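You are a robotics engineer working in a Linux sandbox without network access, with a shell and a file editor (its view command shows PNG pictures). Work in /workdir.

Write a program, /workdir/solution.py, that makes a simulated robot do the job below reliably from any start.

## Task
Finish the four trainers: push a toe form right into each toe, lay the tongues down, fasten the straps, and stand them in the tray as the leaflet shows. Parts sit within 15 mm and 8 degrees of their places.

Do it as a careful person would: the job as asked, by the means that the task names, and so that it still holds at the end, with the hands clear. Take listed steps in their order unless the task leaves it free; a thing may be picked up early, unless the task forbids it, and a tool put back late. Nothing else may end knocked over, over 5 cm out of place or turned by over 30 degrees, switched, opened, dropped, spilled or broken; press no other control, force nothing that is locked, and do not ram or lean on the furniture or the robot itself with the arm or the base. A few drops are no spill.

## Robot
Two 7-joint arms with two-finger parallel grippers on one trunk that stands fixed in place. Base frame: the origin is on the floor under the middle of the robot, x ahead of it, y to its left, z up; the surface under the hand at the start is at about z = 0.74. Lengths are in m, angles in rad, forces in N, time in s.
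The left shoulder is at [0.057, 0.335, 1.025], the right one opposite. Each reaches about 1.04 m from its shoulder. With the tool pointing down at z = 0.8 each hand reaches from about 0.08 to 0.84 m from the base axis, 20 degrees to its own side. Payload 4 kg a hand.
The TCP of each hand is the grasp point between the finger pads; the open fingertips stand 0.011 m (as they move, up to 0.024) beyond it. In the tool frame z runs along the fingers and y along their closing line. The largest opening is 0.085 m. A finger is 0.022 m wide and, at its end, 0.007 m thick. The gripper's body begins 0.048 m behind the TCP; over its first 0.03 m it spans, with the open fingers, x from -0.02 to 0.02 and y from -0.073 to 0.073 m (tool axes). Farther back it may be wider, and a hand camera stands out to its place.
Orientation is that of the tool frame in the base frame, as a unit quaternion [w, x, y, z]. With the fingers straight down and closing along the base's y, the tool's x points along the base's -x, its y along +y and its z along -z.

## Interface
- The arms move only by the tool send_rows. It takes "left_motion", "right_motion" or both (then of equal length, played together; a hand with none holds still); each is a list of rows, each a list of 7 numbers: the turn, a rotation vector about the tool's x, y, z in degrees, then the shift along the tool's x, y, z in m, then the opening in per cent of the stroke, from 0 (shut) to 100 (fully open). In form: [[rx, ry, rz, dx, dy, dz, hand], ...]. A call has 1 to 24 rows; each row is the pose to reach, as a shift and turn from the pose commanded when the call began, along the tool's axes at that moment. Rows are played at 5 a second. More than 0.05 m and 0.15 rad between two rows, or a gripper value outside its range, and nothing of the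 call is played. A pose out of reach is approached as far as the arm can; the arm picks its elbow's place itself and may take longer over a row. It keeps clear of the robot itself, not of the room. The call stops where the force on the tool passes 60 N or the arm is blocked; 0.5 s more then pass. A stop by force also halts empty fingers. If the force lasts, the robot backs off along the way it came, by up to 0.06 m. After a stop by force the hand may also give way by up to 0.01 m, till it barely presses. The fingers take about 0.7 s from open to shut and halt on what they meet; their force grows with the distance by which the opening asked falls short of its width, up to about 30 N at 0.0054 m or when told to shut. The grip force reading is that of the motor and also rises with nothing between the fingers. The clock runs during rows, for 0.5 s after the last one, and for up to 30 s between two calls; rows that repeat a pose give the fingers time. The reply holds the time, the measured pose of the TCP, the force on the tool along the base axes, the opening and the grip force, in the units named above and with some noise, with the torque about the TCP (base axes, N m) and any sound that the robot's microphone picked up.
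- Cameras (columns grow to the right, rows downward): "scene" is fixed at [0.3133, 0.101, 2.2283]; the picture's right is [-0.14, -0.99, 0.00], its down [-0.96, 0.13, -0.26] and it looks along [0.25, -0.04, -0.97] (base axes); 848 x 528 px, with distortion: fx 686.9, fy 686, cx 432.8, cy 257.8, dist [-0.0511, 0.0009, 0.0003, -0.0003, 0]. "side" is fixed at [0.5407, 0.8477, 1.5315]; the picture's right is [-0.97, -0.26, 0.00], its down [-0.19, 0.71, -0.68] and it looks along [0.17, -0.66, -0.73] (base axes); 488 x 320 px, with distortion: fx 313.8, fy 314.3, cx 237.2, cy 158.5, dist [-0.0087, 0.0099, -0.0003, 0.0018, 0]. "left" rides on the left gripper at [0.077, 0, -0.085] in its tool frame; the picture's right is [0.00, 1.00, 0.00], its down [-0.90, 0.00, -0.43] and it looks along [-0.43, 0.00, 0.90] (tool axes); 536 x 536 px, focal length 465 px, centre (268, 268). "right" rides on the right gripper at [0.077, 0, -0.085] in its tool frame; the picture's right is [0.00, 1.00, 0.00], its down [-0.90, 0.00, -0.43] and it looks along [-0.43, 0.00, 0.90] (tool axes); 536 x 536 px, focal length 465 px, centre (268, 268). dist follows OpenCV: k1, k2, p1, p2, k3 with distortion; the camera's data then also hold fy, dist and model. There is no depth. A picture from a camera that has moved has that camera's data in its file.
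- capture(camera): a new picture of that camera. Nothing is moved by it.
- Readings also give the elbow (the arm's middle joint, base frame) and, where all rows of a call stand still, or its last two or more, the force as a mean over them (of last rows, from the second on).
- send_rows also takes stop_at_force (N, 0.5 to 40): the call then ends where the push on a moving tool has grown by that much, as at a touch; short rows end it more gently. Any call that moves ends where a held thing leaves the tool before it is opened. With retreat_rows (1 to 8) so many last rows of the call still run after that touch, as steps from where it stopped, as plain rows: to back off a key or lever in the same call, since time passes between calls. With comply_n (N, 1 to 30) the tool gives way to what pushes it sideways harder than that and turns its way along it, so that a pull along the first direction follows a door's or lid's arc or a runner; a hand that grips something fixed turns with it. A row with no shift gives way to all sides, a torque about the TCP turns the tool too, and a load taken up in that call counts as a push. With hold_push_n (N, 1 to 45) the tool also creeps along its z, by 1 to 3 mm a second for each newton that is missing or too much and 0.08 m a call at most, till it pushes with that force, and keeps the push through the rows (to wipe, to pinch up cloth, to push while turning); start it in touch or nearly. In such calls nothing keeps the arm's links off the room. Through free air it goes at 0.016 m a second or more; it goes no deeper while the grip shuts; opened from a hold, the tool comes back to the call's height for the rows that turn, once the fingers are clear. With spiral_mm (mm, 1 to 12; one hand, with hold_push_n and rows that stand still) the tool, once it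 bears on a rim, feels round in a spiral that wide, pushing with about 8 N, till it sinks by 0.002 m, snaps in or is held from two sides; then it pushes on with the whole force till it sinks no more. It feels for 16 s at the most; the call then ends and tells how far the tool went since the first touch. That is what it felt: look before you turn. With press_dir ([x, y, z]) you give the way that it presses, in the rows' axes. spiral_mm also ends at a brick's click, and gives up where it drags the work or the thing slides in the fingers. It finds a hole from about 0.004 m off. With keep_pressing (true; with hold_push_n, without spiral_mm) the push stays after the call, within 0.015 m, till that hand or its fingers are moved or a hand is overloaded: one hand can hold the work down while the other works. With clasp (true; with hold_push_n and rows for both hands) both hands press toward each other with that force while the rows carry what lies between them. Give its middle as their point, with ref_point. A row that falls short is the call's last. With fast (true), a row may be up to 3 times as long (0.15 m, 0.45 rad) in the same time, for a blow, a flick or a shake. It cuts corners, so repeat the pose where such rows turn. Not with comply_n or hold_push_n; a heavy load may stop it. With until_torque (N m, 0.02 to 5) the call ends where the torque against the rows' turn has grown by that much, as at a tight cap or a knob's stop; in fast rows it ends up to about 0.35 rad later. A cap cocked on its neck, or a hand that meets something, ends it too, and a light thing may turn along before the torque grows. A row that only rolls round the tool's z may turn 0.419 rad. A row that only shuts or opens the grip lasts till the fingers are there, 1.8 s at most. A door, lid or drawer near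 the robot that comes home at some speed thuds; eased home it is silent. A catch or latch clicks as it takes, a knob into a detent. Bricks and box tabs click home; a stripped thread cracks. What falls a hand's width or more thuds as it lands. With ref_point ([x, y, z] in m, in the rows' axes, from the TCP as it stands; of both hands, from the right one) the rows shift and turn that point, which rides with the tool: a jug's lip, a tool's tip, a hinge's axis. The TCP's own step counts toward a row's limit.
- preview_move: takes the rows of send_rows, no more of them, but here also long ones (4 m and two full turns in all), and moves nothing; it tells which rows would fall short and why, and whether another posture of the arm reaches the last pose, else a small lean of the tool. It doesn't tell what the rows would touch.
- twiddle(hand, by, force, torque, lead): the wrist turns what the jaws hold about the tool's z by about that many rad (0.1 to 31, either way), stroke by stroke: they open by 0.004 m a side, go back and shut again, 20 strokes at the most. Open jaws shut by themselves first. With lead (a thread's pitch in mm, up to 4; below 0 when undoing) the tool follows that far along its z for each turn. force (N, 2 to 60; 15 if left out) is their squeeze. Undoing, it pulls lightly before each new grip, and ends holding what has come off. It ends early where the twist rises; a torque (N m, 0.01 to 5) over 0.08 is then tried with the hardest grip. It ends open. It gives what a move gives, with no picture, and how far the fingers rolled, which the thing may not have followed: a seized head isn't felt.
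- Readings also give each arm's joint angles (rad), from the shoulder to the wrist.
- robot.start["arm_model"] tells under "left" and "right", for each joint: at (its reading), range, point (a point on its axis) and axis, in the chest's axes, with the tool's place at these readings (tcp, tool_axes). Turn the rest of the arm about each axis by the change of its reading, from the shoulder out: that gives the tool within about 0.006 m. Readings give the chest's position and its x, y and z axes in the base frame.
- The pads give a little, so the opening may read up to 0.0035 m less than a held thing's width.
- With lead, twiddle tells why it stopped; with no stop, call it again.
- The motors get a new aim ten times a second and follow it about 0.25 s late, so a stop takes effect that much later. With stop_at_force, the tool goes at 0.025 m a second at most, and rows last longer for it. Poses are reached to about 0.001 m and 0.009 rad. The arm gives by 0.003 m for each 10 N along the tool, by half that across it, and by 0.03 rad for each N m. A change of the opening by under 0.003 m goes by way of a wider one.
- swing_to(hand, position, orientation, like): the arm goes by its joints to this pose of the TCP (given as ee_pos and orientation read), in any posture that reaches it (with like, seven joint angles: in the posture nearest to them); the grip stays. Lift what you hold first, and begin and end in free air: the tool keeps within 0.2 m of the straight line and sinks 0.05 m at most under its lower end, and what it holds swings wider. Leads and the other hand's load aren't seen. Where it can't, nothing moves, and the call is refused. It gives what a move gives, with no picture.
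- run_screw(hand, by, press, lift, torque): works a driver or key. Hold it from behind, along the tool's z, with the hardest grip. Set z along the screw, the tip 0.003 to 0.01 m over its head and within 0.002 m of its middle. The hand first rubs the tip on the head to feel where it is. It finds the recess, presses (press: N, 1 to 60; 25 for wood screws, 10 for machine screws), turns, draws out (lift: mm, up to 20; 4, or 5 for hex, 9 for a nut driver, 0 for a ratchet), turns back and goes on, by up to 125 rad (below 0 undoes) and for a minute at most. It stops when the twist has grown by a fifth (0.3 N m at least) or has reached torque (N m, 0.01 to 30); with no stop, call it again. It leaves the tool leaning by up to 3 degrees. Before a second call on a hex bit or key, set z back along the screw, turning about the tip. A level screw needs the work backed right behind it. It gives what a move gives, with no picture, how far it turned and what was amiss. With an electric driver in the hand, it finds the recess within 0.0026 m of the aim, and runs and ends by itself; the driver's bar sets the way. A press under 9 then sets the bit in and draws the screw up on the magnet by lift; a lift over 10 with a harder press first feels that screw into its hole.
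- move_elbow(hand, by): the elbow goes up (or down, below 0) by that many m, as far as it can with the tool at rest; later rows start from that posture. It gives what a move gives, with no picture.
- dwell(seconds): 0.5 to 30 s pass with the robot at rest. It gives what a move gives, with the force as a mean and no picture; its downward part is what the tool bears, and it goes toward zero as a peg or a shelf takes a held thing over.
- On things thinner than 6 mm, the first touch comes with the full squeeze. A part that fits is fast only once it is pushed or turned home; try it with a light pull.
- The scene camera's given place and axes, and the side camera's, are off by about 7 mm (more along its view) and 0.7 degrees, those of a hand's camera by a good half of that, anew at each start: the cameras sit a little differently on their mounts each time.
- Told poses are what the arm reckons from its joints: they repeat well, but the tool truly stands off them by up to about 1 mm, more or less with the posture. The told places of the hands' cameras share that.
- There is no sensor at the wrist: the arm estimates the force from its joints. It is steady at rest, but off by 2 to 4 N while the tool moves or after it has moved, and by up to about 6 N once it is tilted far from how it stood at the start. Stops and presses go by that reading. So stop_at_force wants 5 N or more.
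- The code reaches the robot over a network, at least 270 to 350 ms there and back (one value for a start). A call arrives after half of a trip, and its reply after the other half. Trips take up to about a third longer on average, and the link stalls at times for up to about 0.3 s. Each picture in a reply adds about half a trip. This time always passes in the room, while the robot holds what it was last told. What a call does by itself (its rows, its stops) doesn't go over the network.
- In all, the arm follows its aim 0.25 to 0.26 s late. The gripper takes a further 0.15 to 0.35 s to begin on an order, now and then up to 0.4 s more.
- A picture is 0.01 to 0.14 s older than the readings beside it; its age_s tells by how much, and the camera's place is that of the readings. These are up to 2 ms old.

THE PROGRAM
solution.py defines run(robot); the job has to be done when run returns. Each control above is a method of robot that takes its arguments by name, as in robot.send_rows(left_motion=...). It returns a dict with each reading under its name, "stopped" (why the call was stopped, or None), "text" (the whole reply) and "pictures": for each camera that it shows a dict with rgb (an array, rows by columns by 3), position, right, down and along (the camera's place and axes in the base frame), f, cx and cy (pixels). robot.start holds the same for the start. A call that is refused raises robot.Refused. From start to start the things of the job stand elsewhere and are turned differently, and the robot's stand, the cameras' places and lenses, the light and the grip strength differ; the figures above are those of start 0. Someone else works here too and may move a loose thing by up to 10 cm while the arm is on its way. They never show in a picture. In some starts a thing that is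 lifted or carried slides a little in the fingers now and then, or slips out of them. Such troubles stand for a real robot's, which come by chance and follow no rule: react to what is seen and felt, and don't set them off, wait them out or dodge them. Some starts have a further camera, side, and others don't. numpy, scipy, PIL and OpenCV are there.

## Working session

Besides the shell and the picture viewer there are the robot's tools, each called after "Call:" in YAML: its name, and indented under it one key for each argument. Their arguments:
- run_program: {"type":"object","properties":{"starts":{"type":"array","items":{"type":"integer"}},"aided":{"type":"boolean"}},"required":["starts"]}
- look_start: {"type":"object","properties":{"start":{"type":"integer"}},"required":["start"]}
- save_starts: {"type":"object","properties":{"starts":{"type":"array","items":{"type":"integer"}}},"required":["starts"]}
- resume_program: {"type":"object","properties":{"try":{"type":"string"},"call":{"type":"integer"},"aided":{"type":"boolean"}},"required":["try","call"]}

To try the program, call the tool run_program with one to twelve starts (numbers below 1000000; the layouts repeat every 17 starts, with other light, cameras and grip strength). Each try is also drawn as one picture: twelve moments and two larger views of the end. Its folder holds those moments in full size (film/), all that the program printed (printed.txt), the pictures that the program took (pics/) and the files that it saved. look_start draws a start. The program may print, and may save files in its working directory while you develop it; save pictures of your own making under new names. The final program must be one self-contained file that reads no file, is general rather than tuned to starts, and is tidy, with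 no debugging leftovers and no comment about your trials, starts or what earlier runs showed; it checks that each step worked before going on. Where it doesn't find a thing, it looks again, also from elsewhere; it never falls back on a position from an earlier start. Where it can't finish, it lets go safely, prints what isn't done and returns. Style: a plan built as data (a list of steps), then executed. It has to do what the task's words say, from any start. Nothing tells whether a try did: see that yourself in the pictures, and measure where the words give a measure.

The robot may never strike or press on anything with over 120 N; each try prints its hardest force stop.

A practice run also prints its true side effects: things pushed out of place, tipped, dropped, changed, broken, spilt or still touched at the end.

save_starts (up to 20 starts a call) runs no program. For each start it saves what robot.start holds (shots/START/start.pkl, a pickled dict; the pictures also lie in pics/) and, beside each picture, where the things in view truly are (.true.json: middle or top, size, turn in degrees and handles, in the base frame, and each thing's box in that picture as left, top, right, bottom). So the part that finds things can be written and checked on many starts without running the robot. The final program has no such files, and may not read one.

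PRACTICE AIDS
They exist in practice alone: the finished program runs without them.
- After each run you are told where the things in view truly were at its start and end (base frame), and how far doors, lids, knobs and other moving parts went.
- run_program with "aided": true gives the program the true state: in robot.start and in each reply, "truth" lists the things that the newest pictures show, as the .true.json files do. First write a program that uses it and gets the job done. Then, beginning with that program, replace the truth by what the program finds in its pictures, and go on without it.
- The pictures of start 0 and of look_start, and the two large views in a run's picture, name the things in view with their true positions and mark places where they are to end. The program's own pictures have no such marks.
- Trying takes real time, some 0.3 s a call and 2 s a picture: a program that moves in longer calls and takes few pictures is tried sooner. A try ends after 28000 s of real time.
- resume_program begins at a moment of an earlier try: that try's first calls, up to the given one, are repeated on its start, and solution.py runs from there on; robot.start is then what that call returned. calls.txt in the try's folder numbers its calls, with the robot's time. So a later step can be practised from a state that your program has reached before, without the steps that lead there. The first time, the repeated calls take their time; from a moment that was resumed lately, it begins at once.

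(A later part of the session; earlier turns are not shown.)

```bash
cd /workdir && ls && wc -l src/* && cat dev/build.sh
```

```text
dev
pics
runs
shots
solution.py
src
src_v1
src_v2
src_v3
start0
v
  138 src/1_geometry.py
  141 src/2_shapes.py
  419 src/3_vision.py
  176 src/4_arms.py
  176 src/5_planner.py
  238 src/6_motions.py
   77 src/7_bench.py
  432 src/8_worker.py
   52 src/9_plan.py
 1849 total
#!/bin/bash
# build.sh [log] : concatenates src/ into solution.py, with the development logging if asked
cd /workdir; cat src/*.py > solution.py; for x in "$@"; do cat dev/$x.py >> solution.py; done; python3 -c "import ast;ast.parse(open('solution.py').read())" && wc -l solution.py
```

```bash
cd /workdir && cat src/1_*.py src/2_*.py
```

```text
"""Finish four trainers: toe forms in, tongues down, straps fastened, then into the tray.

The hand cameras find the things by fitting their known shapes to the pictures. Each motion is
chosen from a family of tool poses that is checked for reach and for room, and each step of the
plan is checked by sight before the next one begins.

Poses are 4x4 matrices in metres, angles are in degrees. A thing's own frame has its origin under
its middle, x toward its toe or nose and z up; shapes are given in that frame in millimetres.
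"""
import heapq
import itertools
import math
from collections import Counter
from contextlib import suppress
from dataclasses import dataclass, replace
from functools import lru_cache, partial

import cv2
import numpy as np
from scipy.optimize import least_squares
from scipy.spatial import cKDTree
from scipy.spatial.transform import Rotation

HANDS = ("left", "right")
TABLE_Z = 0.74
FULL_GAP = 0.085


class Setback(Exception):
    """Something did not work; the step it belongs to may be tried again."""


# ---------------------------------------------------------------------------------- geometry

def mm(*values):
    return np.array(values, float) / 1000


def turn(axis, degrees):
    c, s = math.cos(math.radians(degrees)), math.sin(math.radians(degrees))
    i, j = {"x": (1, 2), "y": (2, 0), "z": (0, 1)}[axis]
    matrix = np.eye(3)
    matrix[i, i], matrix[i, j], matrix[j, i], matrix[j, j] = c, -s, s, c
    return matrix


def pose(position=(0, 0, 0), rotation=None):
    matrix = np.eye(4)
    matrix[:3, 3] = position
    if rotation is not None:
        matrix[:3, :3] = rotation
    return matrix


def level(x, y, yaw, z=0.0):
    return pose((x, y, z), turn("z", yaw))


def heading(frame):
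    return math.degrees(math.atan2(frame[1, 0], frame[0, 0]))


def wrapped(degrees):
    return (degrees + 180) % 360 - 180


def inverse(frame):
    return pose(-frame[:3, :3].T @ frame[:3, 3], frame[:3, :3].T)


def carry(frame, points):
    return np.asarray(points) @ frame[:3, :3].T + frame[:3, 3]


def shifted(frame, x=0.0, y=0.0, z=0.0):
    return pose((x, y, z)) @ frame


def apart(a, b):
    """Level distance and difference of heading between two poses."""
    return math.dist(a[:2, 3], b[:2, 3]), abs(wrapped(heading(a) - heading(b)))


def aim(yaw=0.0, pitch=0.0, roll=0.0, spin=0.0):
    """Tool rotation: fingers down and camera ahead, then leaning ahead and to the left."""
    lean = turn("z", yaw) @ turn("x", roll) @ turn("y", -pitch)
    return lean @ turn("z", spin) @ np.diag([1.0, -1.0, -1.0])


def subdivided(start, goals, step, degrees=7.5):
    """Poses after start that lead through the goals in steps no larger than those given."""
    poses = []
    for goal in goals:
        shift = goal[:3, 3] - start[:3, 3]
        twist = Rotation.from_matrix(start[:3, :3].T @ goal[:3, :3]).as_rotvec()
        count = max(1, math.ceil(np.linalg.norm(shift) / step),
                    math.ceil(math.degrees(np.linalg.norm(twist)) / degrees))
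        shares = np.arange(1, count + 1)[:, None] / count
        turns = Rotation.from_rotvec(shares * twist).as_matrix()
        poses += [pose(start[:3, 3] + share * shift, start[:3, :3] @ part)
                  for share, part in zip(shares, turns)]
        start = goal
    return poses


def ring(half, z=None):
    """Closed outline in metres from its left half in millimetres."""
    left = np.array([row if z is None else (*row, z) for row in half], float) / 1000
    return np.vstack([left, left[::-1] * (1, -1, 1)])


def resampled(line, count):
    run = np.r_[0, np.cumsum(np.linalg.norm(np.diff(line, axis=0), axis=1))]
    marks = np.linspace(0, run[-1], count)
    return np.column_stack([np.interp(marks, run, column) for column in line.T])


def skin(*lines, spacing=0.008):
    """Points on the surface that spans the given lines."""
    length = max(np.linalg.norm(np.diff(line, axis=0), axis=1).sum() for line in lines)
    lines = [resampled(line, math.ceil(length / spacing) + 1) for line in lines]
    points = [lines[0]]
    for lower, upper in zip(lines, lines[1:]):
        points += [np.linspace(a, b, math.ceil(math.dist(a, b) / spacing) + 1)[1:]
                   for a, b in zip(lower, upper)]
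    return np.vstack(points)


def corners(boxes):
    """Corner points of boxes given as rows (x0, x1, y0, y1, z0, z1)."""
    picks = list(itertools.product((0, 1), (2, 3), (4, 5)))
    return np.asarray(boxes)[:, picks]


def ramp(value, low, high):
    return np.clip((value - low) / (high - low), 0, 1)


# ------------------------------------------------------------------------------------ shapes

SOLE = [(-113, 0), (-110, 15), (-100, 29), (-85, 37), (-65, 38), (-40, 38), (-10, 40), (20, 42),
        (50, 43), (80, 38), (100, 30), (114, 17), (121, 0)]
UPPER = [(-103, 0), (-98, 16), (-80, 28), (-50, 34), (-20, 38), (20, 39), (50, 38), (80, 32),
         (100, 22), (113, 0)]
COLLAR = [(-113, 0, 102), (-109, 11, 101), (-97, 19, 96), (-80, 23, 86), (-60, 28, 81),
          (-45, 31, 85), (-30, 33, 88), (-10, 33, 81), (10, 30, 73), (24, 17, 69), (30, 0, 68)]
OPENING = [(-104, 0, 102), (-100, 9, 99), (-80, 15, 86), (-60, 19, 81), (-45, 22, 85),
           (-30, 25, 88), (-10, 26, 80), (5, 22, 73), (18, 14, 68), (24, 0, 66)]
INSOLE = [(-100, 0), (-98, 16), (-80, 26), (-50, 27), (-20, 28), (20, 33), (100, 30)]
TOE_MESH = [(68, 0, 57), (66, 11, 56), (58, 20, 56), (50, 26, 54), (70, 25, 51), (90, 19, 49),
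            (102, 10, 48), (106, 0, 48)]
TONGUE = [(0, 0, 0), (-8, 22, 3), (-11, 27, 30), (-10, 27, 50), (-7, 16, 66), (-3, 0, 73)]
STRAP_OPEN = [(38, 62), (54, 80), (65, 111), (84, 130), (85, 150), (70, 173)]
STRAP_SHUT = [(39, 62), (34, 80), (20, 92), (0, 96), (-20, 92), (-34, 80), (-40, 60)]
FORM_SECTIONS = [(-57.5, 15.3, 39.2), (-45, 21.1, 38.8), (-30, 25.4, 37.7), (-15, 29.3, 36),
                 (0, 30.1, 33.5), (15, 29.8, 30.4), (30, 27.9, 26.8), (42, 23.3, 22.5),
                 (50, 17.5, 17.5), (55, 10.1, 10.4), (57.5, 5.1, 1.3)]
FORM_ARCHES = [np.array([mm(x, width * math.cos(t), height * abs(math.sin(t)) ** 1.22)
                         for t in np.linspace(0, math.pi, 11)])
               for x, width, height in FORM_SECTIONS]
WAIST = 0.056  # the opening that the fingers read round a form's middle
FORM_TAPER = 0.62  # by how much it lessens for each unit that the form slides down
FORK = 0.038  # the opening that fits round a form's rear without squeezing it
FORM_SPREAD = 40  # mm from its middle at which a form bears on the table, on the whole
TRAY_HALF = mm(131, 212)
TRAY_HEIGHT = 0.024
TRAY_FLOOR = 0.005
BAY_WIDTH = 0.104


def disc(x, z, radius):
    angles = np.linspace(0, 2 * math.pi, 12, endpoint=False)
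    return np.array([mm(x + radius * math.cos(t), radius * math.sin(t), z) for t in angles])


def rectangle(half_x, half_y, z):
    return np.array([(-half_x, -half_y, z), (half_x, -half_y, z), (half_x, half_y, z),
                     (-half_x, half_y, z), (-half_x, -half_y, z)])


def tongue_outline(down):
    return carry(pose(mm(31, 0, 68), turn("y", -60 if down else 0)), ring(TONGUE))


def strap_edges(side, shut):
    bends = STRAP_SHUT if shut else STRAP_OPEN
    return [np.array([mm(x, side * y, z) for y, z in bends]) for x in (-8, 14)]


@lru_cache(maxsize=None)
def shoe_surface(side, tongue_down, strapped):
    tongue = tongue_outline(tongue_down)
    half = len(tongue) // 2
    return np.vstack([skin(ring(SOLE, 3), ring(SOLE, 27), ring(UPPER, 45), ring(COLLAR)),
                      skin(tongue[:half], tongue[[0, half]], tongue[half:][::-1]),
                      skin(*strap_edges(side, strapped))])


@dataclass(eq=False)
class Thing:
    pose: np.ndarray

    def cloud(self):
        return carry(self.pose, self.surface)

    def __str__(self):
        return type(self).__name__.lower()


@dataclass(eq=False)
class Shoe(Thing):
    colour: str
    side: int  # where the strap is hinged: +1 (its left) on a right shoe, -1 on a left shoe
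    shortfall: float = None  # mm by which its form is short of the toe; None while it has none
    skew: float = 0.0  # mm by which the form's sticker lies left of the middle
    tongue_down: bool = False
    strapped: bool = False

    @property
    def filled(self):
        return self.shortfall is not None and self.shortfall < 4.5 and abs(self.skew) < 5.5

    @property
    def surface(self):
        return shoe_surface(self.side, self.tongue_down, self.strapped)

    def __str__(self):
        return f"{self.colour} {'right' if self.side > 0 else 'left'} trainer"


class Form(Thing):
    surface = skin(*FORM_ARCHES)


class Tray(Thing):
    """Its x runs along the bays, away from the wall that is labelled for the heels."""

    surface = np.vstack(
        [skin(rectangle(*TRAY_HALF, 0.008), rectangle(*TRAY_HALF, TRAY_HEIGHT),
              rectangle(*(TRAY_HALF - 0.004), TRAY_HEIGHT))]
        + [skin(np.array([(x, k * BAY_WIDTH, 0.012) for x in (-TRAY_HALF[0], TRAY_HALF[0])]))
           for k in (-1, 0, 1)])

    def bay(self, number):
        """Middle of a bay's floor, counted from the left as seen from the heel side."""
        return self.pose @ pose((0, (1.5 - number) * BAY_WIDTH, TRAY_FLOOR))

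    def holds(self, point):
        return bool(np.all(np.abs(carry(inverse(self.pose), point)[:2]) < TRAY_HALF))


class Leaflet(Thing):
    """A card folded like a tent; its origin is the middle of its front edge."""

    edges = [mm((x, -210, z), (x, 210, z)) for x, z in ((0, 0), (170, 235), (220, 0))]
    surface = skin(*edges, spacing=0.012)


def finger_reach(gap):
    """How far the fingertips stand beyond the TCP; they swing forward as they close."""
    return 0.011 + 0.95 * (math.sqrt(0.05715 ** 2 - (gap / 2 - 0.005) ** 2) - 0.0431)


def hand_boxes(gap):
    """The half y > 0 of the hand as boxes in the tool frame, from the fingertip to the wrist."""
    h, tip, wide = 500 * gap, 1000 * finger_reach(gap), gap / FULL_GAP
    return mm((-11, 11, h, h + 8, tip - 10, tip),
              (-11, 11, h, h + 14, tip - 40, tip - 10),
              (-14, 14, h, h + 22, tip - 46, tip - 38),
              (-20, 20, h, h + 31, tip - 60, tip - 45),
              (-20, 20, 0, 46 + 27 * wide, tip - 75, tip - 60),
              (-20, 20, 0, 62 + 11 * wide, -95, tip - 75),
              (-38, 38, 0, 42, -165, -65),
              (30, 100, 0, 24, -120, -80),
              (-60, -30, 0, 20, -120, -84),
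              (40, 95, 0, 45, -168, -140),
              (-48, 48, 0, 48, -350, -140))
```

```bash
cd /workdir && cat src/3_*.py
```

```text
# ------------------------------------------------------------------------------------ vision

CAMERA_MOUNT = pose((0.077, 0, -0.085), turn("y", -25.5) @ turn("z", 90))
TABLE_TINT = np.float32([0.62, 1.0, 0.78])

# For each kind of patch in a thing's outline: how well each class of pixel speaks for it.
PATCHES = {
    "around": {},
    "leather": {"white": 1, "grey": 0.2, "blue": 0.5, "green": 0.5, "table": -1, "dark": -1},
    "blue": {"blue": 2, "table": -1, "dark": -1},
    "green": {"green": 2, "table": -0.5, "dark": -1},
    "lining": {"white": 0.5, "grey": 0.5, "table": -0.5, "dark": -0.3},
    "black": {"dark": 1, "white": -1, "grey": -1, "table": -1, "blue": -1, "green": -1},
    "sticker": {"white": 2, "grey": 2, "dark": -2},
    "tongue": {"white": 0.8, "grey": 0.4, "blue": 0.8, "green": 0.8, "table": -0.5},
    "strap": {"white": 0.5, "grey": 0.1, "table": -0.5, "dark": -0.5},
    "plain": {"white": 1, "grey": 1, "table": -1, "dark": -1},
}
PATCH_CODES = {name: code for code, name in enumerate(PATCHES, 1)}


@lru_cache(maxsize=None)
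def shoe_patches(colour, side, tongue_down, strapped):
    rear, front = strap_edges(side, strapped)
    parts = [("leather", np.vstack([ring(SOLE, 3), ring(SOLE, 27), ring(UPPER, 45)]), "hull"),
             ("leather", np.vstack([ring(UPPER, 45), ring(COLLAR)]), "hull"),
             (colour, ring(TOE_MESH), "outline"),
             ("lining", ring(OPENING), "outline"),
             ("black", ring(INSOLE, 24), "lining"),
             ("sticker", disc(-60, 24, 10), "black"),
             ("tongue", tongue_outline(tongue_down), "hull")]
    parts += [("strap", np.vstack([rear[i:i + 2], front[i:i + 2]]), "hull")
              for i in range(len(rear) - 1)]
    toe_inward = level(0, 0, 1.15 * side)
    return [(kind, carry(toe_inward, points), manner) for kind, points, manner in parts]


def patches(thing):
    """How a thing looks: (kind, points, how it is drawn or what it shows through), in order."""
    if isinstance(thing, Shoe):
        return shoe_patches(thing.colour, thing.side, thing.tongue_down, thing.strapped)
    if isinstance(thing, Form):
        shell = np.vstack(FORM_ARCHES)
        return [("around", shell * (1.2, 1.35, 1), "hull"), ("black", shell, "hull"),
                ("sticker", disc(-31, 37.5, 8), "outline")]
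    if isinstance(thing, Tray):
        body = np.vstack([rectangle(*TRAY_HALF, TRAY_HEIGHT), rectangle(*(TRAY_HALF - 0.003), 0)])
        return [("around", body * (1.1, 1.06, 1), "hull"), ("plain", body, "hull")]
    return [("plain", np.vstack(thing.edges), "hull")]


def classify(rgb):
    """Soft classes of the pixels; the table's own green serves to even out light and cast."""
    image = cv2.GaussianBlur(rgb.astype(np.float32), (0, 0), 1.0) + 8
    red, green, blue = np.log(image).transpose(2, 0, 1)
    cloth = (2 * green - red - blue > 0.55) & (green - blue > 0.15) & (image[..., 1] > 70)
    reference = np.median(image[cloth], 0) if cloth.mean() > 0.01 else 150 * TABLE_TINT
    image *= TABLE_TINT / reference
    red, green, blue = np.log(image).transpose(2, 0, 1)
    over_red, over_blue = green - red, green - blue
    cloth = (cloth & (image[..., 1] > 0.6) & (over_blue > 0.17)).astype(np.float32)
    light = ((cv2.blur(cloth * image[..., 1], (201, 201)) + 0.02)
             / (cv2.blur(cloth, (201, 201)) + 0.02))
    bright = image[..., 1] / light
    speckle = cv2.getStructuringElement(cv2.MORPH_ELLIPSE, (7, 7))
    dark = ramp(cv2.morphologyEx(bright, cv2.MORPH_OPEN, speckle), 0.62, 0.44)
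    tinted = ramp(over_red, 0.17, 0.33) * (1 - dark)
    table = tinted * ramp(over_blue - 0.25 * over_red, -0.02, 0.05)
    mesh = ramp(over_blue, -0.10, -0.20) * (1 - dark - tinted)
    plain = 1 - dark - tinted - mesh
    white = plain * ramp(bright, 1.0, 1.35)
    return {"dark": dark, "table": table, "green": tinted - table, "blue": mesh,
            "white": white, "grey": plain - white,
            "dyed": ramp(np.abs(np.maximum(green, blue) - red), 0.2, 0.35)}, bright


def tool_of(shot):
    told = pose(shot["position"], np.column_stack([shot[k] for k in ("right", "down", "along")]))
    return told @ inverse(CAMERA_MOUNT)


def sight_pads(shots):
    """Points on the edges of the open pads (tool frame) and the directions in which they show."""
    tip, half = finger_reach(FULL_GAP), FULL_GAP / 2
    edges = [((-0.007, half, tip), (0.007, half, tip), -1),
             ((-0.011, half, tip - 0.005), (-0.011, half, tip - 0.028), -1),
             ((0.011, half + 0.0013, tip - 0.005), (0.011, half + 0.0013, tip - 0.022), 1)]
    spots = np.vstack([np.linspace(a, b, 16) * (1, s, 1) for a, b, _ in edges for s in (1, -1)])
    brighter = np.repeat([way * s for _, _, way in edges for s in (1, -1)], 16)
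    greys = [np.log(shot["rgb"].astype(np.float32).mean(2) + 8) for shot in shots]
    focus, centre = shots[0]["f"], np.array([shots[0]["cx"], shots[0]["cy"]]) - 0.5

    def directions(changes):
        seen = carry(inverse(CAMERA_MOUNT), spots) - changes[:, None, :3]
        roll = changes[:, None, 3:] / 0.06 * (1, -1)
        return (seen[..., :2] + roll * seen[..., 1::-1]) / seen[..., 2:]

    best = np.zeros(4)
    for step, count, rolls, blur in ((0.0012, 15, 0, 3), (0.0004, 4, 4, 1.5), (0.0001, 4, 4, 1)):
        slope = np.median([np.gradient(cv2.GaussianBlur(grey, (0, 0), blur), axis=1) * blur
                           for grey in greys], 0)
        span = range(-count, count + 1)
        grid = best + step * np.array(list(itertools.product(span, span, span,
                                                             range(-rolls, rolls + 1))))
        slopes = cv2.remap(slope, np.float32(directions(grid) * focus + centre), None,
                           cv2.INTER_LINEAR)
        best = grid[np.tanh(4 * brighter * slopes).mean(1).argmax()]
    return spots, directions(best[None])[0]


def matched_rays(shots):
    """For each pair of pictures: both tool poses and the rays to the features that they share."""
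    sift, matcher = cv2.SIFT_create(contrastThreshold=0.02), cv2.BFMatcher()
    marked = []
    for shot in shots:
        marks, traits = sift.detectAndCompute(cv2.cvtColor(shot["rgb"], cv2.COLOR_RGB2GRAY), None)
        if len(marks) > 10:
            plane = (np.array([m.pt for m in marks]) + 0.25 - (shot["cx"], shot["cy"])) / shot["f"]
            marked.append((tool_of(shot), np.column_stack([plane, np.ones(len(marks))]), traits))
    pairs = []
    for (tool_a, rays_a, traits_a), (tool_b, rays_b, traits_b) in itertools.combinations(marked, 2):
        sure = [(first.queryIdx, first.trainIdx)
                for first, second in matcher.knnMatch(traits_a, traits_b, k=2)
                if first.distance < 0.7 * second.distance]
        if len(sure) > 10 and math.dist(tool_a[:3, 3], tool_b[:3, 3]) > 0.05:
            in_a, in_b = np.array(sure).T
            pairs.append((tool_a, tool_b, rays_a[in_a], rays_b[in_b]))
    return pairs


def calibrate_mount(shots):
    """The camera's true pose on the hand: the pads show where they are and shared rays meet."""
    spots, shown = sight_pads(shots)
    pairs, focus = matched_rays(shots), shots[0]["f"]

    def mount(change):
        return CAMERA_MOUNT @ pose(change[:3], Rotation.from_rotvec(change[3:]).as_matrix())

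    def misfit(change):
        seen = carry(inverse(mount(change)), spots)
        errors = [focus * (seen[:, :2] / seen[:, 2:] - shown).ravel(), change[3:] / 0.02]
        for tool_a, tool_b, rays_a, rays_b in pairs:
            link = inverse(tool_a @ mount(change)) @ tool_b @ mount(change)
            normals = np.cross(link[:3, 3], rays_b @ link[:3, :3].T)
            errors.append(focus * (normals * rays_a).sum(1) / np.linalg.norm(normals, axis=1))
        return np.concatenate(errors)

    change = np.zeros(6)
    for tolerance in (8.0, 2.0, 0.6):
        change = least_squares(misfit, change, loss="cauchy", f_scale=tolerance, x_scale=0.005).x
    return mount(change)


class Picture:
    """A hand camera's picture, with the parts that the hand itself hides masked."""

    def __init__(self, shot, mount, gap):
        self.tool = tool_of(shot)
        self.camera = self.tool @ mount
        self.focus, self.centre = shot["f"], np.array([shot["cx"], shot["cy"]]) - 0.5
        self.classes, self.bright = classify(shot["rgb"])
        self.size = self.bright.shape
        hidden = np.zeros(self.size, np.uint8)
        for box, side in itertools.product(corners(hand_boxes(gap)[:4]), (1, -1)):
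            self.fill(hidden, carry(self.tool, box * (1, side, 1)), 1)
        self.free = cv2.dilate(hidden, np.ones((13, 13))) == 0
        self.evidence = np.stack([np.zeros(self.size, np.float32)] + [
            sum((weight * self.classes[name] for name, weight in weights.items()),
                np.zeros(self.size, np.float32)) for weights in PATCHES.values()])

    def project(self, points):
        seen = carry(inverse(self.camera), points)
        return seen[..., :2] / np.maximum(seen[..., 2:], 0.02) * self.focus + self.centre

    def ground(self, pixel, height):
        """Where a pixel's ray is at that height over the table."""
        ray = self.camera[:3, :3] @ np.r_[(pixel - self.centre) / self.focus, 1]
        return self.camera[:3, 3] + ray * (TABLE_Z + height - self.camera[2, 3]) / min(ray[2], -0.05)

    def sample(self, image, points):
        """The image at a grid of points, and which of them are in plain view."""
        u, v = np.float32(self.project(points)).transpose(2, 0, 1)
        return (cv2.remap(image, u, v, cv2.INTER_LINEAR),
                cv2.remap(np.float32(self.free), u, v, cv2.INTER_LINEAR) > 0.99)

    def fill(self, canvas, points, code, hull=True):
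        outline = np.int32(np.round(self.project(points) * 16))
        cv2.fillPoly(canvas, [cv2.convexHull(outline) if hull else outline], code, shift=4)

    def draw(self, thing):
        canvas = np.zeros(self.size, np.uint8)
        for kind, points, manner in patches(thing):
            points = carry(thing.pose, points)
            if manner in PATCH_CODES:
                layer = np.zeros_like(canvas)
                self.fill(layer, points, PATCH_CODES[manner])
                canvas[(layer == canvas) & (layer > 0)] = PATCH_CODES[kind]
            else:
                self.fill(canvas, points, PATCH_CODES[kind], manner == "hull")
        return canvas

    def besides(self, things):
        """Mask of what is hidden neither by the hand nor by these things."""
        covered = np.zeros(self.size, np.uint8)
        for thing in things:
            covered |= self.draw(thing) > PATCH_CODES["around"]
        return self.free & (cv2.dilate(covered, np.ones((5, 5))) == 0)

    def score(self, thing, mask):
        canvas = (self.draw(thing) * mask).ravel()
        pixels = np.flatnonzero(canvas)
        return float(self.evidence.reshape(len(self.evidence), -1)[canvas[pixels], pixels].sum())

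    def share(self, canvas, kind, *names):
        """The part of a drawn patch that is of the named classes; None where it is not in view."""
        patch = canvas == PATCH_CODES[kind]
        if patch.sum() < 40:
            return None
        return float(sum(self.classes[name][patch].mean() for name in names))

    def in_view(self, thing, mask):
        u, v = np.float32(self.project(thing.cloud()[None, ::5])).transpose(2, 0, 1)
        return float(cv2.remap(np.float32(mask), u, v, cv2.INTER_NEAREST).mean())

    def blobs(self, image, mask, height, least_area):
        """Middles of the blobs of a class that cover at least that area, largest first."""
        solid = cv2.morphologyEx(np.uint8((image > 0.5) & mask), cv2.MORPH_OPEN, np.ones((7, 7)))
        _, _, stats, middles = cv2.connectedComponentsWithStats(solid)
        found = []
        for pixels, middle in zip(stats[1:, cv2.CC_STAT_AREA], middles[1:]):
            place = self.ground(middle, height)
            area = pixels * (carry(inverse(self.camera), place)[2] / self.focus) ** 2
            if area > least_area:
                found.append((area, place))
        return [place for _, place in sorted(found, key=lambda entry: -entry[0])]


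def likeness(thing, picture, mask):
    """From 0 to 1: how well the least convincing visible patch of a thing matches."""
    if isinstance(thing, Shoe):
        tests = [(thing.colour, thing.colour), ("black", "dark"),
                 ("leather", "white", "grey", thing.colour)]
    elif isinstance(thing, Form):
        tests = [("black", "dark"), ("around", "table", "grey", "white")]
    else:
        tests = [("plain", "white", "grey"), ("around", "table", "dark")]
    canvas = picture.draw(thing) * mask
    shares = [picture.share(canvas, *test) for test in tests]
    return min((share for share in shares if share is not None), default=0.0)


def slide_on_table(x, y, swing):
    return level(x, y, math.degrees(swing))


def fit(thing, views, first=0.008, last=0.0004, change=slide_on_table):
    """Move a copy of a thing till it best explains the views (picture, mask); with its score."""
    lever = 0.6 * np.abs(thing.surface).max()
    moves = [np.array(move) * sign for sign in (1, -1)
             for move in ((1, 0, 0), (0, 1, 0), (0, 0, 1), (0, 0.7, 0.7), (0, 0.7, -0.7))]

    def score(candidate):
        return sum(picture.score(candidate, mask) for picture, mask in views)

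    best, step = score(thing), first
    for _ in range(60):
        before = best
        for x, y, swing in np.array(moves) * step:
            candidate = replace(thing, pose=thing.pose @ change(x, y, swing / lever))
            value = score(candidate)
            if value > best:
                best, thing = value, candidate
        if best == before:
            step /= 2
            if step < last:
                break
    return best, thing


def best_fit(guesses, views, keep=2, first=0.008):
    guesses = sorted(guesses, key=lambda guess: -sum(p.score(guess, mask) for p, mask in views))
    rough = [fit(guess, views, first, 0.002) for guess in guesses[:keep]]
    return fit(max(rough, key=lambda entry: entry[0])[1], views, 0.001)[1]


def poses_around(place, offset, turns, z=TABLE_Z):
    """Poses of every heading that put a thing's point (offset, 0) at a place."""
    return [level(*place[:2], yaw, z) @ pose((-offset, 0, 0)) for yaw in turns]


def find_shoes(picture, kinds, others=()):
    """Upright shoes in a picture, each a copy of that one of the kinds which it resembles most."""
    found = []
    for colour in sorted({kind.colour for kind in kinds}):
        for toe in picture.blobs(picture.classes[colour], picture.besides(others), 0.052, 0.0008):
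            mask = picture.besides([*others, *found])
            guesses = [replace(kind, pose=frame) for kind in kinds if kind.colour == colour
                       for frame in poses_around(toe, 0.081, range(0, 360, 12))]
            shoe = best_fit(guesses, [(picture, mask)], keep=3)
            if picture.in_view(shoe, mask) > 0.55 and likeness(shoe, picture, mask) > 0.6:
                found.append(shoe)
    return found


def find_forms(picture, tray, others=()):
    found = []
    for middle in picture.blobs(picture.classes["dark"], picture.besides(others), 0.02, 0.002):
        floor = TABLE_Z + (TRAY_FLOOR if tray and tray.holds(middle) else 0)
        for _ in range(2):
            mask = picture.besides([*others, *found])
            guesses = [Form(frame) for frame in poses_around(middle, 0, range(0, 360, 20), floor)]
            form = best_fit(guesses, [(picture, mask)], keep=3, first=0.016)
            form = best_fit([form, Form(form.pose @ level(0, 0, 180))], [(picture, mask)])
            if picture.in_view(form, mask) < 0.6 or likeness(form, picture, mask) < 0.72:
                break
            found.append(form)
    return found


def plain_blobs(views, height, least_area):
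    return [middle for picture, mask in views for middle in picture.blobs(
        picture.classes["grey"] + picture.classes["white"], mask, height, least_area)]


def find_tray(pictures, others):
    views = [(picture, picture.besides(others)) for picture in pictures]
    guesses = [Tray(frame) for middle in plain_blobs(views, TRAY_HEIGHT, 0.02)
               for frame in poses_around(middle, 0, range(-90, 90, 15))]
    guesses = [guess for guess in guesses if any(p.in_view(guess, p.free) > 0.6 for p in pictures)]
    if guesses:
        tray = best_fit(guesses, views, keep=3, first=0.032)
        if any(picture.in_view(tray, picture.free) > 0.6 and likeness(tray, picture, mask) > 0.75
               for picture, mask in views):
            return tray
    return None


def find_leaflet(pictures, table, others):
    views = [(picture, picture.besides(others)) for picture in pictures]
    guesses = [Leaflet(frame) for middle in plain_blobs(views, 0.055, 0.015)
               if table.right < middle[1] < table.left and middle[0] > table.front
               for frame in poses_around(middle, 0.04, (-15, 0, 15))]
    return best_fit(guesses, views, first=0.032) if guesses else None


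@dataclass
class Table:
    front: float
    right: float
    left: float

    def bears(self, points):
        x, y = points[:, 0], points[:, 1]
        return x.min() > self.front + 0.01 and y.min() > self.right and y.max() < self.left


def find_table(pictures):
    """The table's edges: where its green ends, seen from above, with a drop in brightness."""
    step = 0.002
    xs, ys = np.arange(0.3, 1.05, step), np.arange(-1.0, 1.0, step)
    grid = np.stack(np.meshgrid(xs, ys, TABLE_Z, indexing="ij"), -1)[:, :, 0]
    layers = [picture.sample(picture.classes["table"] * np.minimum(picture.bright, 1) ** 2, grid)
              for picture in pictures]
    cloth = np.max([values * seen for values, seen in layers], 0)

    def span(profile, places):
        inside = np.flatnonzero(profile > 0.65)
        if not len(inside):
            raise Setback("the table is not in view")
        return places[inside[0]], places[inside[-1]]

    return Table(span(np.percentile(cloth, 92, axis=1), xs)[0],
                 *span(np.percentile(cloth, 85, axis=0), ys))


def label_contrast(picture, tray):
    """How much brighter the middle of the tray's heel wall is than the rest; None if unseen."""
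    ys, zs = np.arange(-0.09, 0.091, 0.003), np.arange(0.003, 0.018, 0.001)
    wall = np.stack(np.meshgrid(0.002 - TRAY_HALF[0], ys, zs, indexing="ij"), -1)[0]
    values, seen = picture.sample(picture.bright, carry(tray.pose, wall))
    if seen.mean() < 0.95:
        return None
    columns = values.mean(1)
    return float(np.median(columns[np.abs(ys) < 0.04]) / np.median(columns[np.abs(ys) > 0.052]))



def find_disc(picture, frame, places, radius):
    """Of the places (mm), the one most like a light disc on black, and how like from 0 to 1."""
    places = mm(*places)
    light = np.float32(ramp(picture.bright, 0.35, 0.6))
    inside, outside = (picture.sample(light, carry(frame, places[:, None] + disc(0, 0, size)))[0]
                       for size in (0.8 * radius, 1.3 * radius))
    contrast = inside.mean(1) - outside[:, 2:-1].mean(1)
    return 1000 * places[contrast.argmax()], contrast.max()


def form_offset(picture, shoe):
    """By how many mm a form's sticker is short of its place (None in an empty shoe) and aside."""
    sticker, contrast = find_disc(picture, shoe.pose,
                                  itertools.product(range(-42, 25), range(-16, 17), [61.5]), 8)
    if contrast > 0.55:
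        return 19 - sticker[0], sticker[1]
    insole_label = itertools.product(range(-67, -53), range(-6, 7), [24])
    return None if find_disc(picture, shoe.pose, insole_label, 9.8)[1] > 0.8 else math.inf, 0.0


def closures(picture, shoe):
    """Whether a shoe's tongue lies down and its strap runs across it, as seen from above."""
    def share(name, *lines):
        return picture.sample(picture.classes[name],
                              carry(shoe.pose, skin(*lines, spacing=0.002))[None])[0].mean()

    tongue = share("dyed", *(mm((x, -15, z), (x, 15, z)) for x, z in ((-13, 93), (-23, 99))))
    strap = share("white", *(mm(*((x, shoe.side * y, z) for y, z in STRAP_SHUT[2:6]))
                             for x in (-3, 7)))
    return bool(tongue > 0.4), bool(tongue > 0.4 and strap > 0.8)
```

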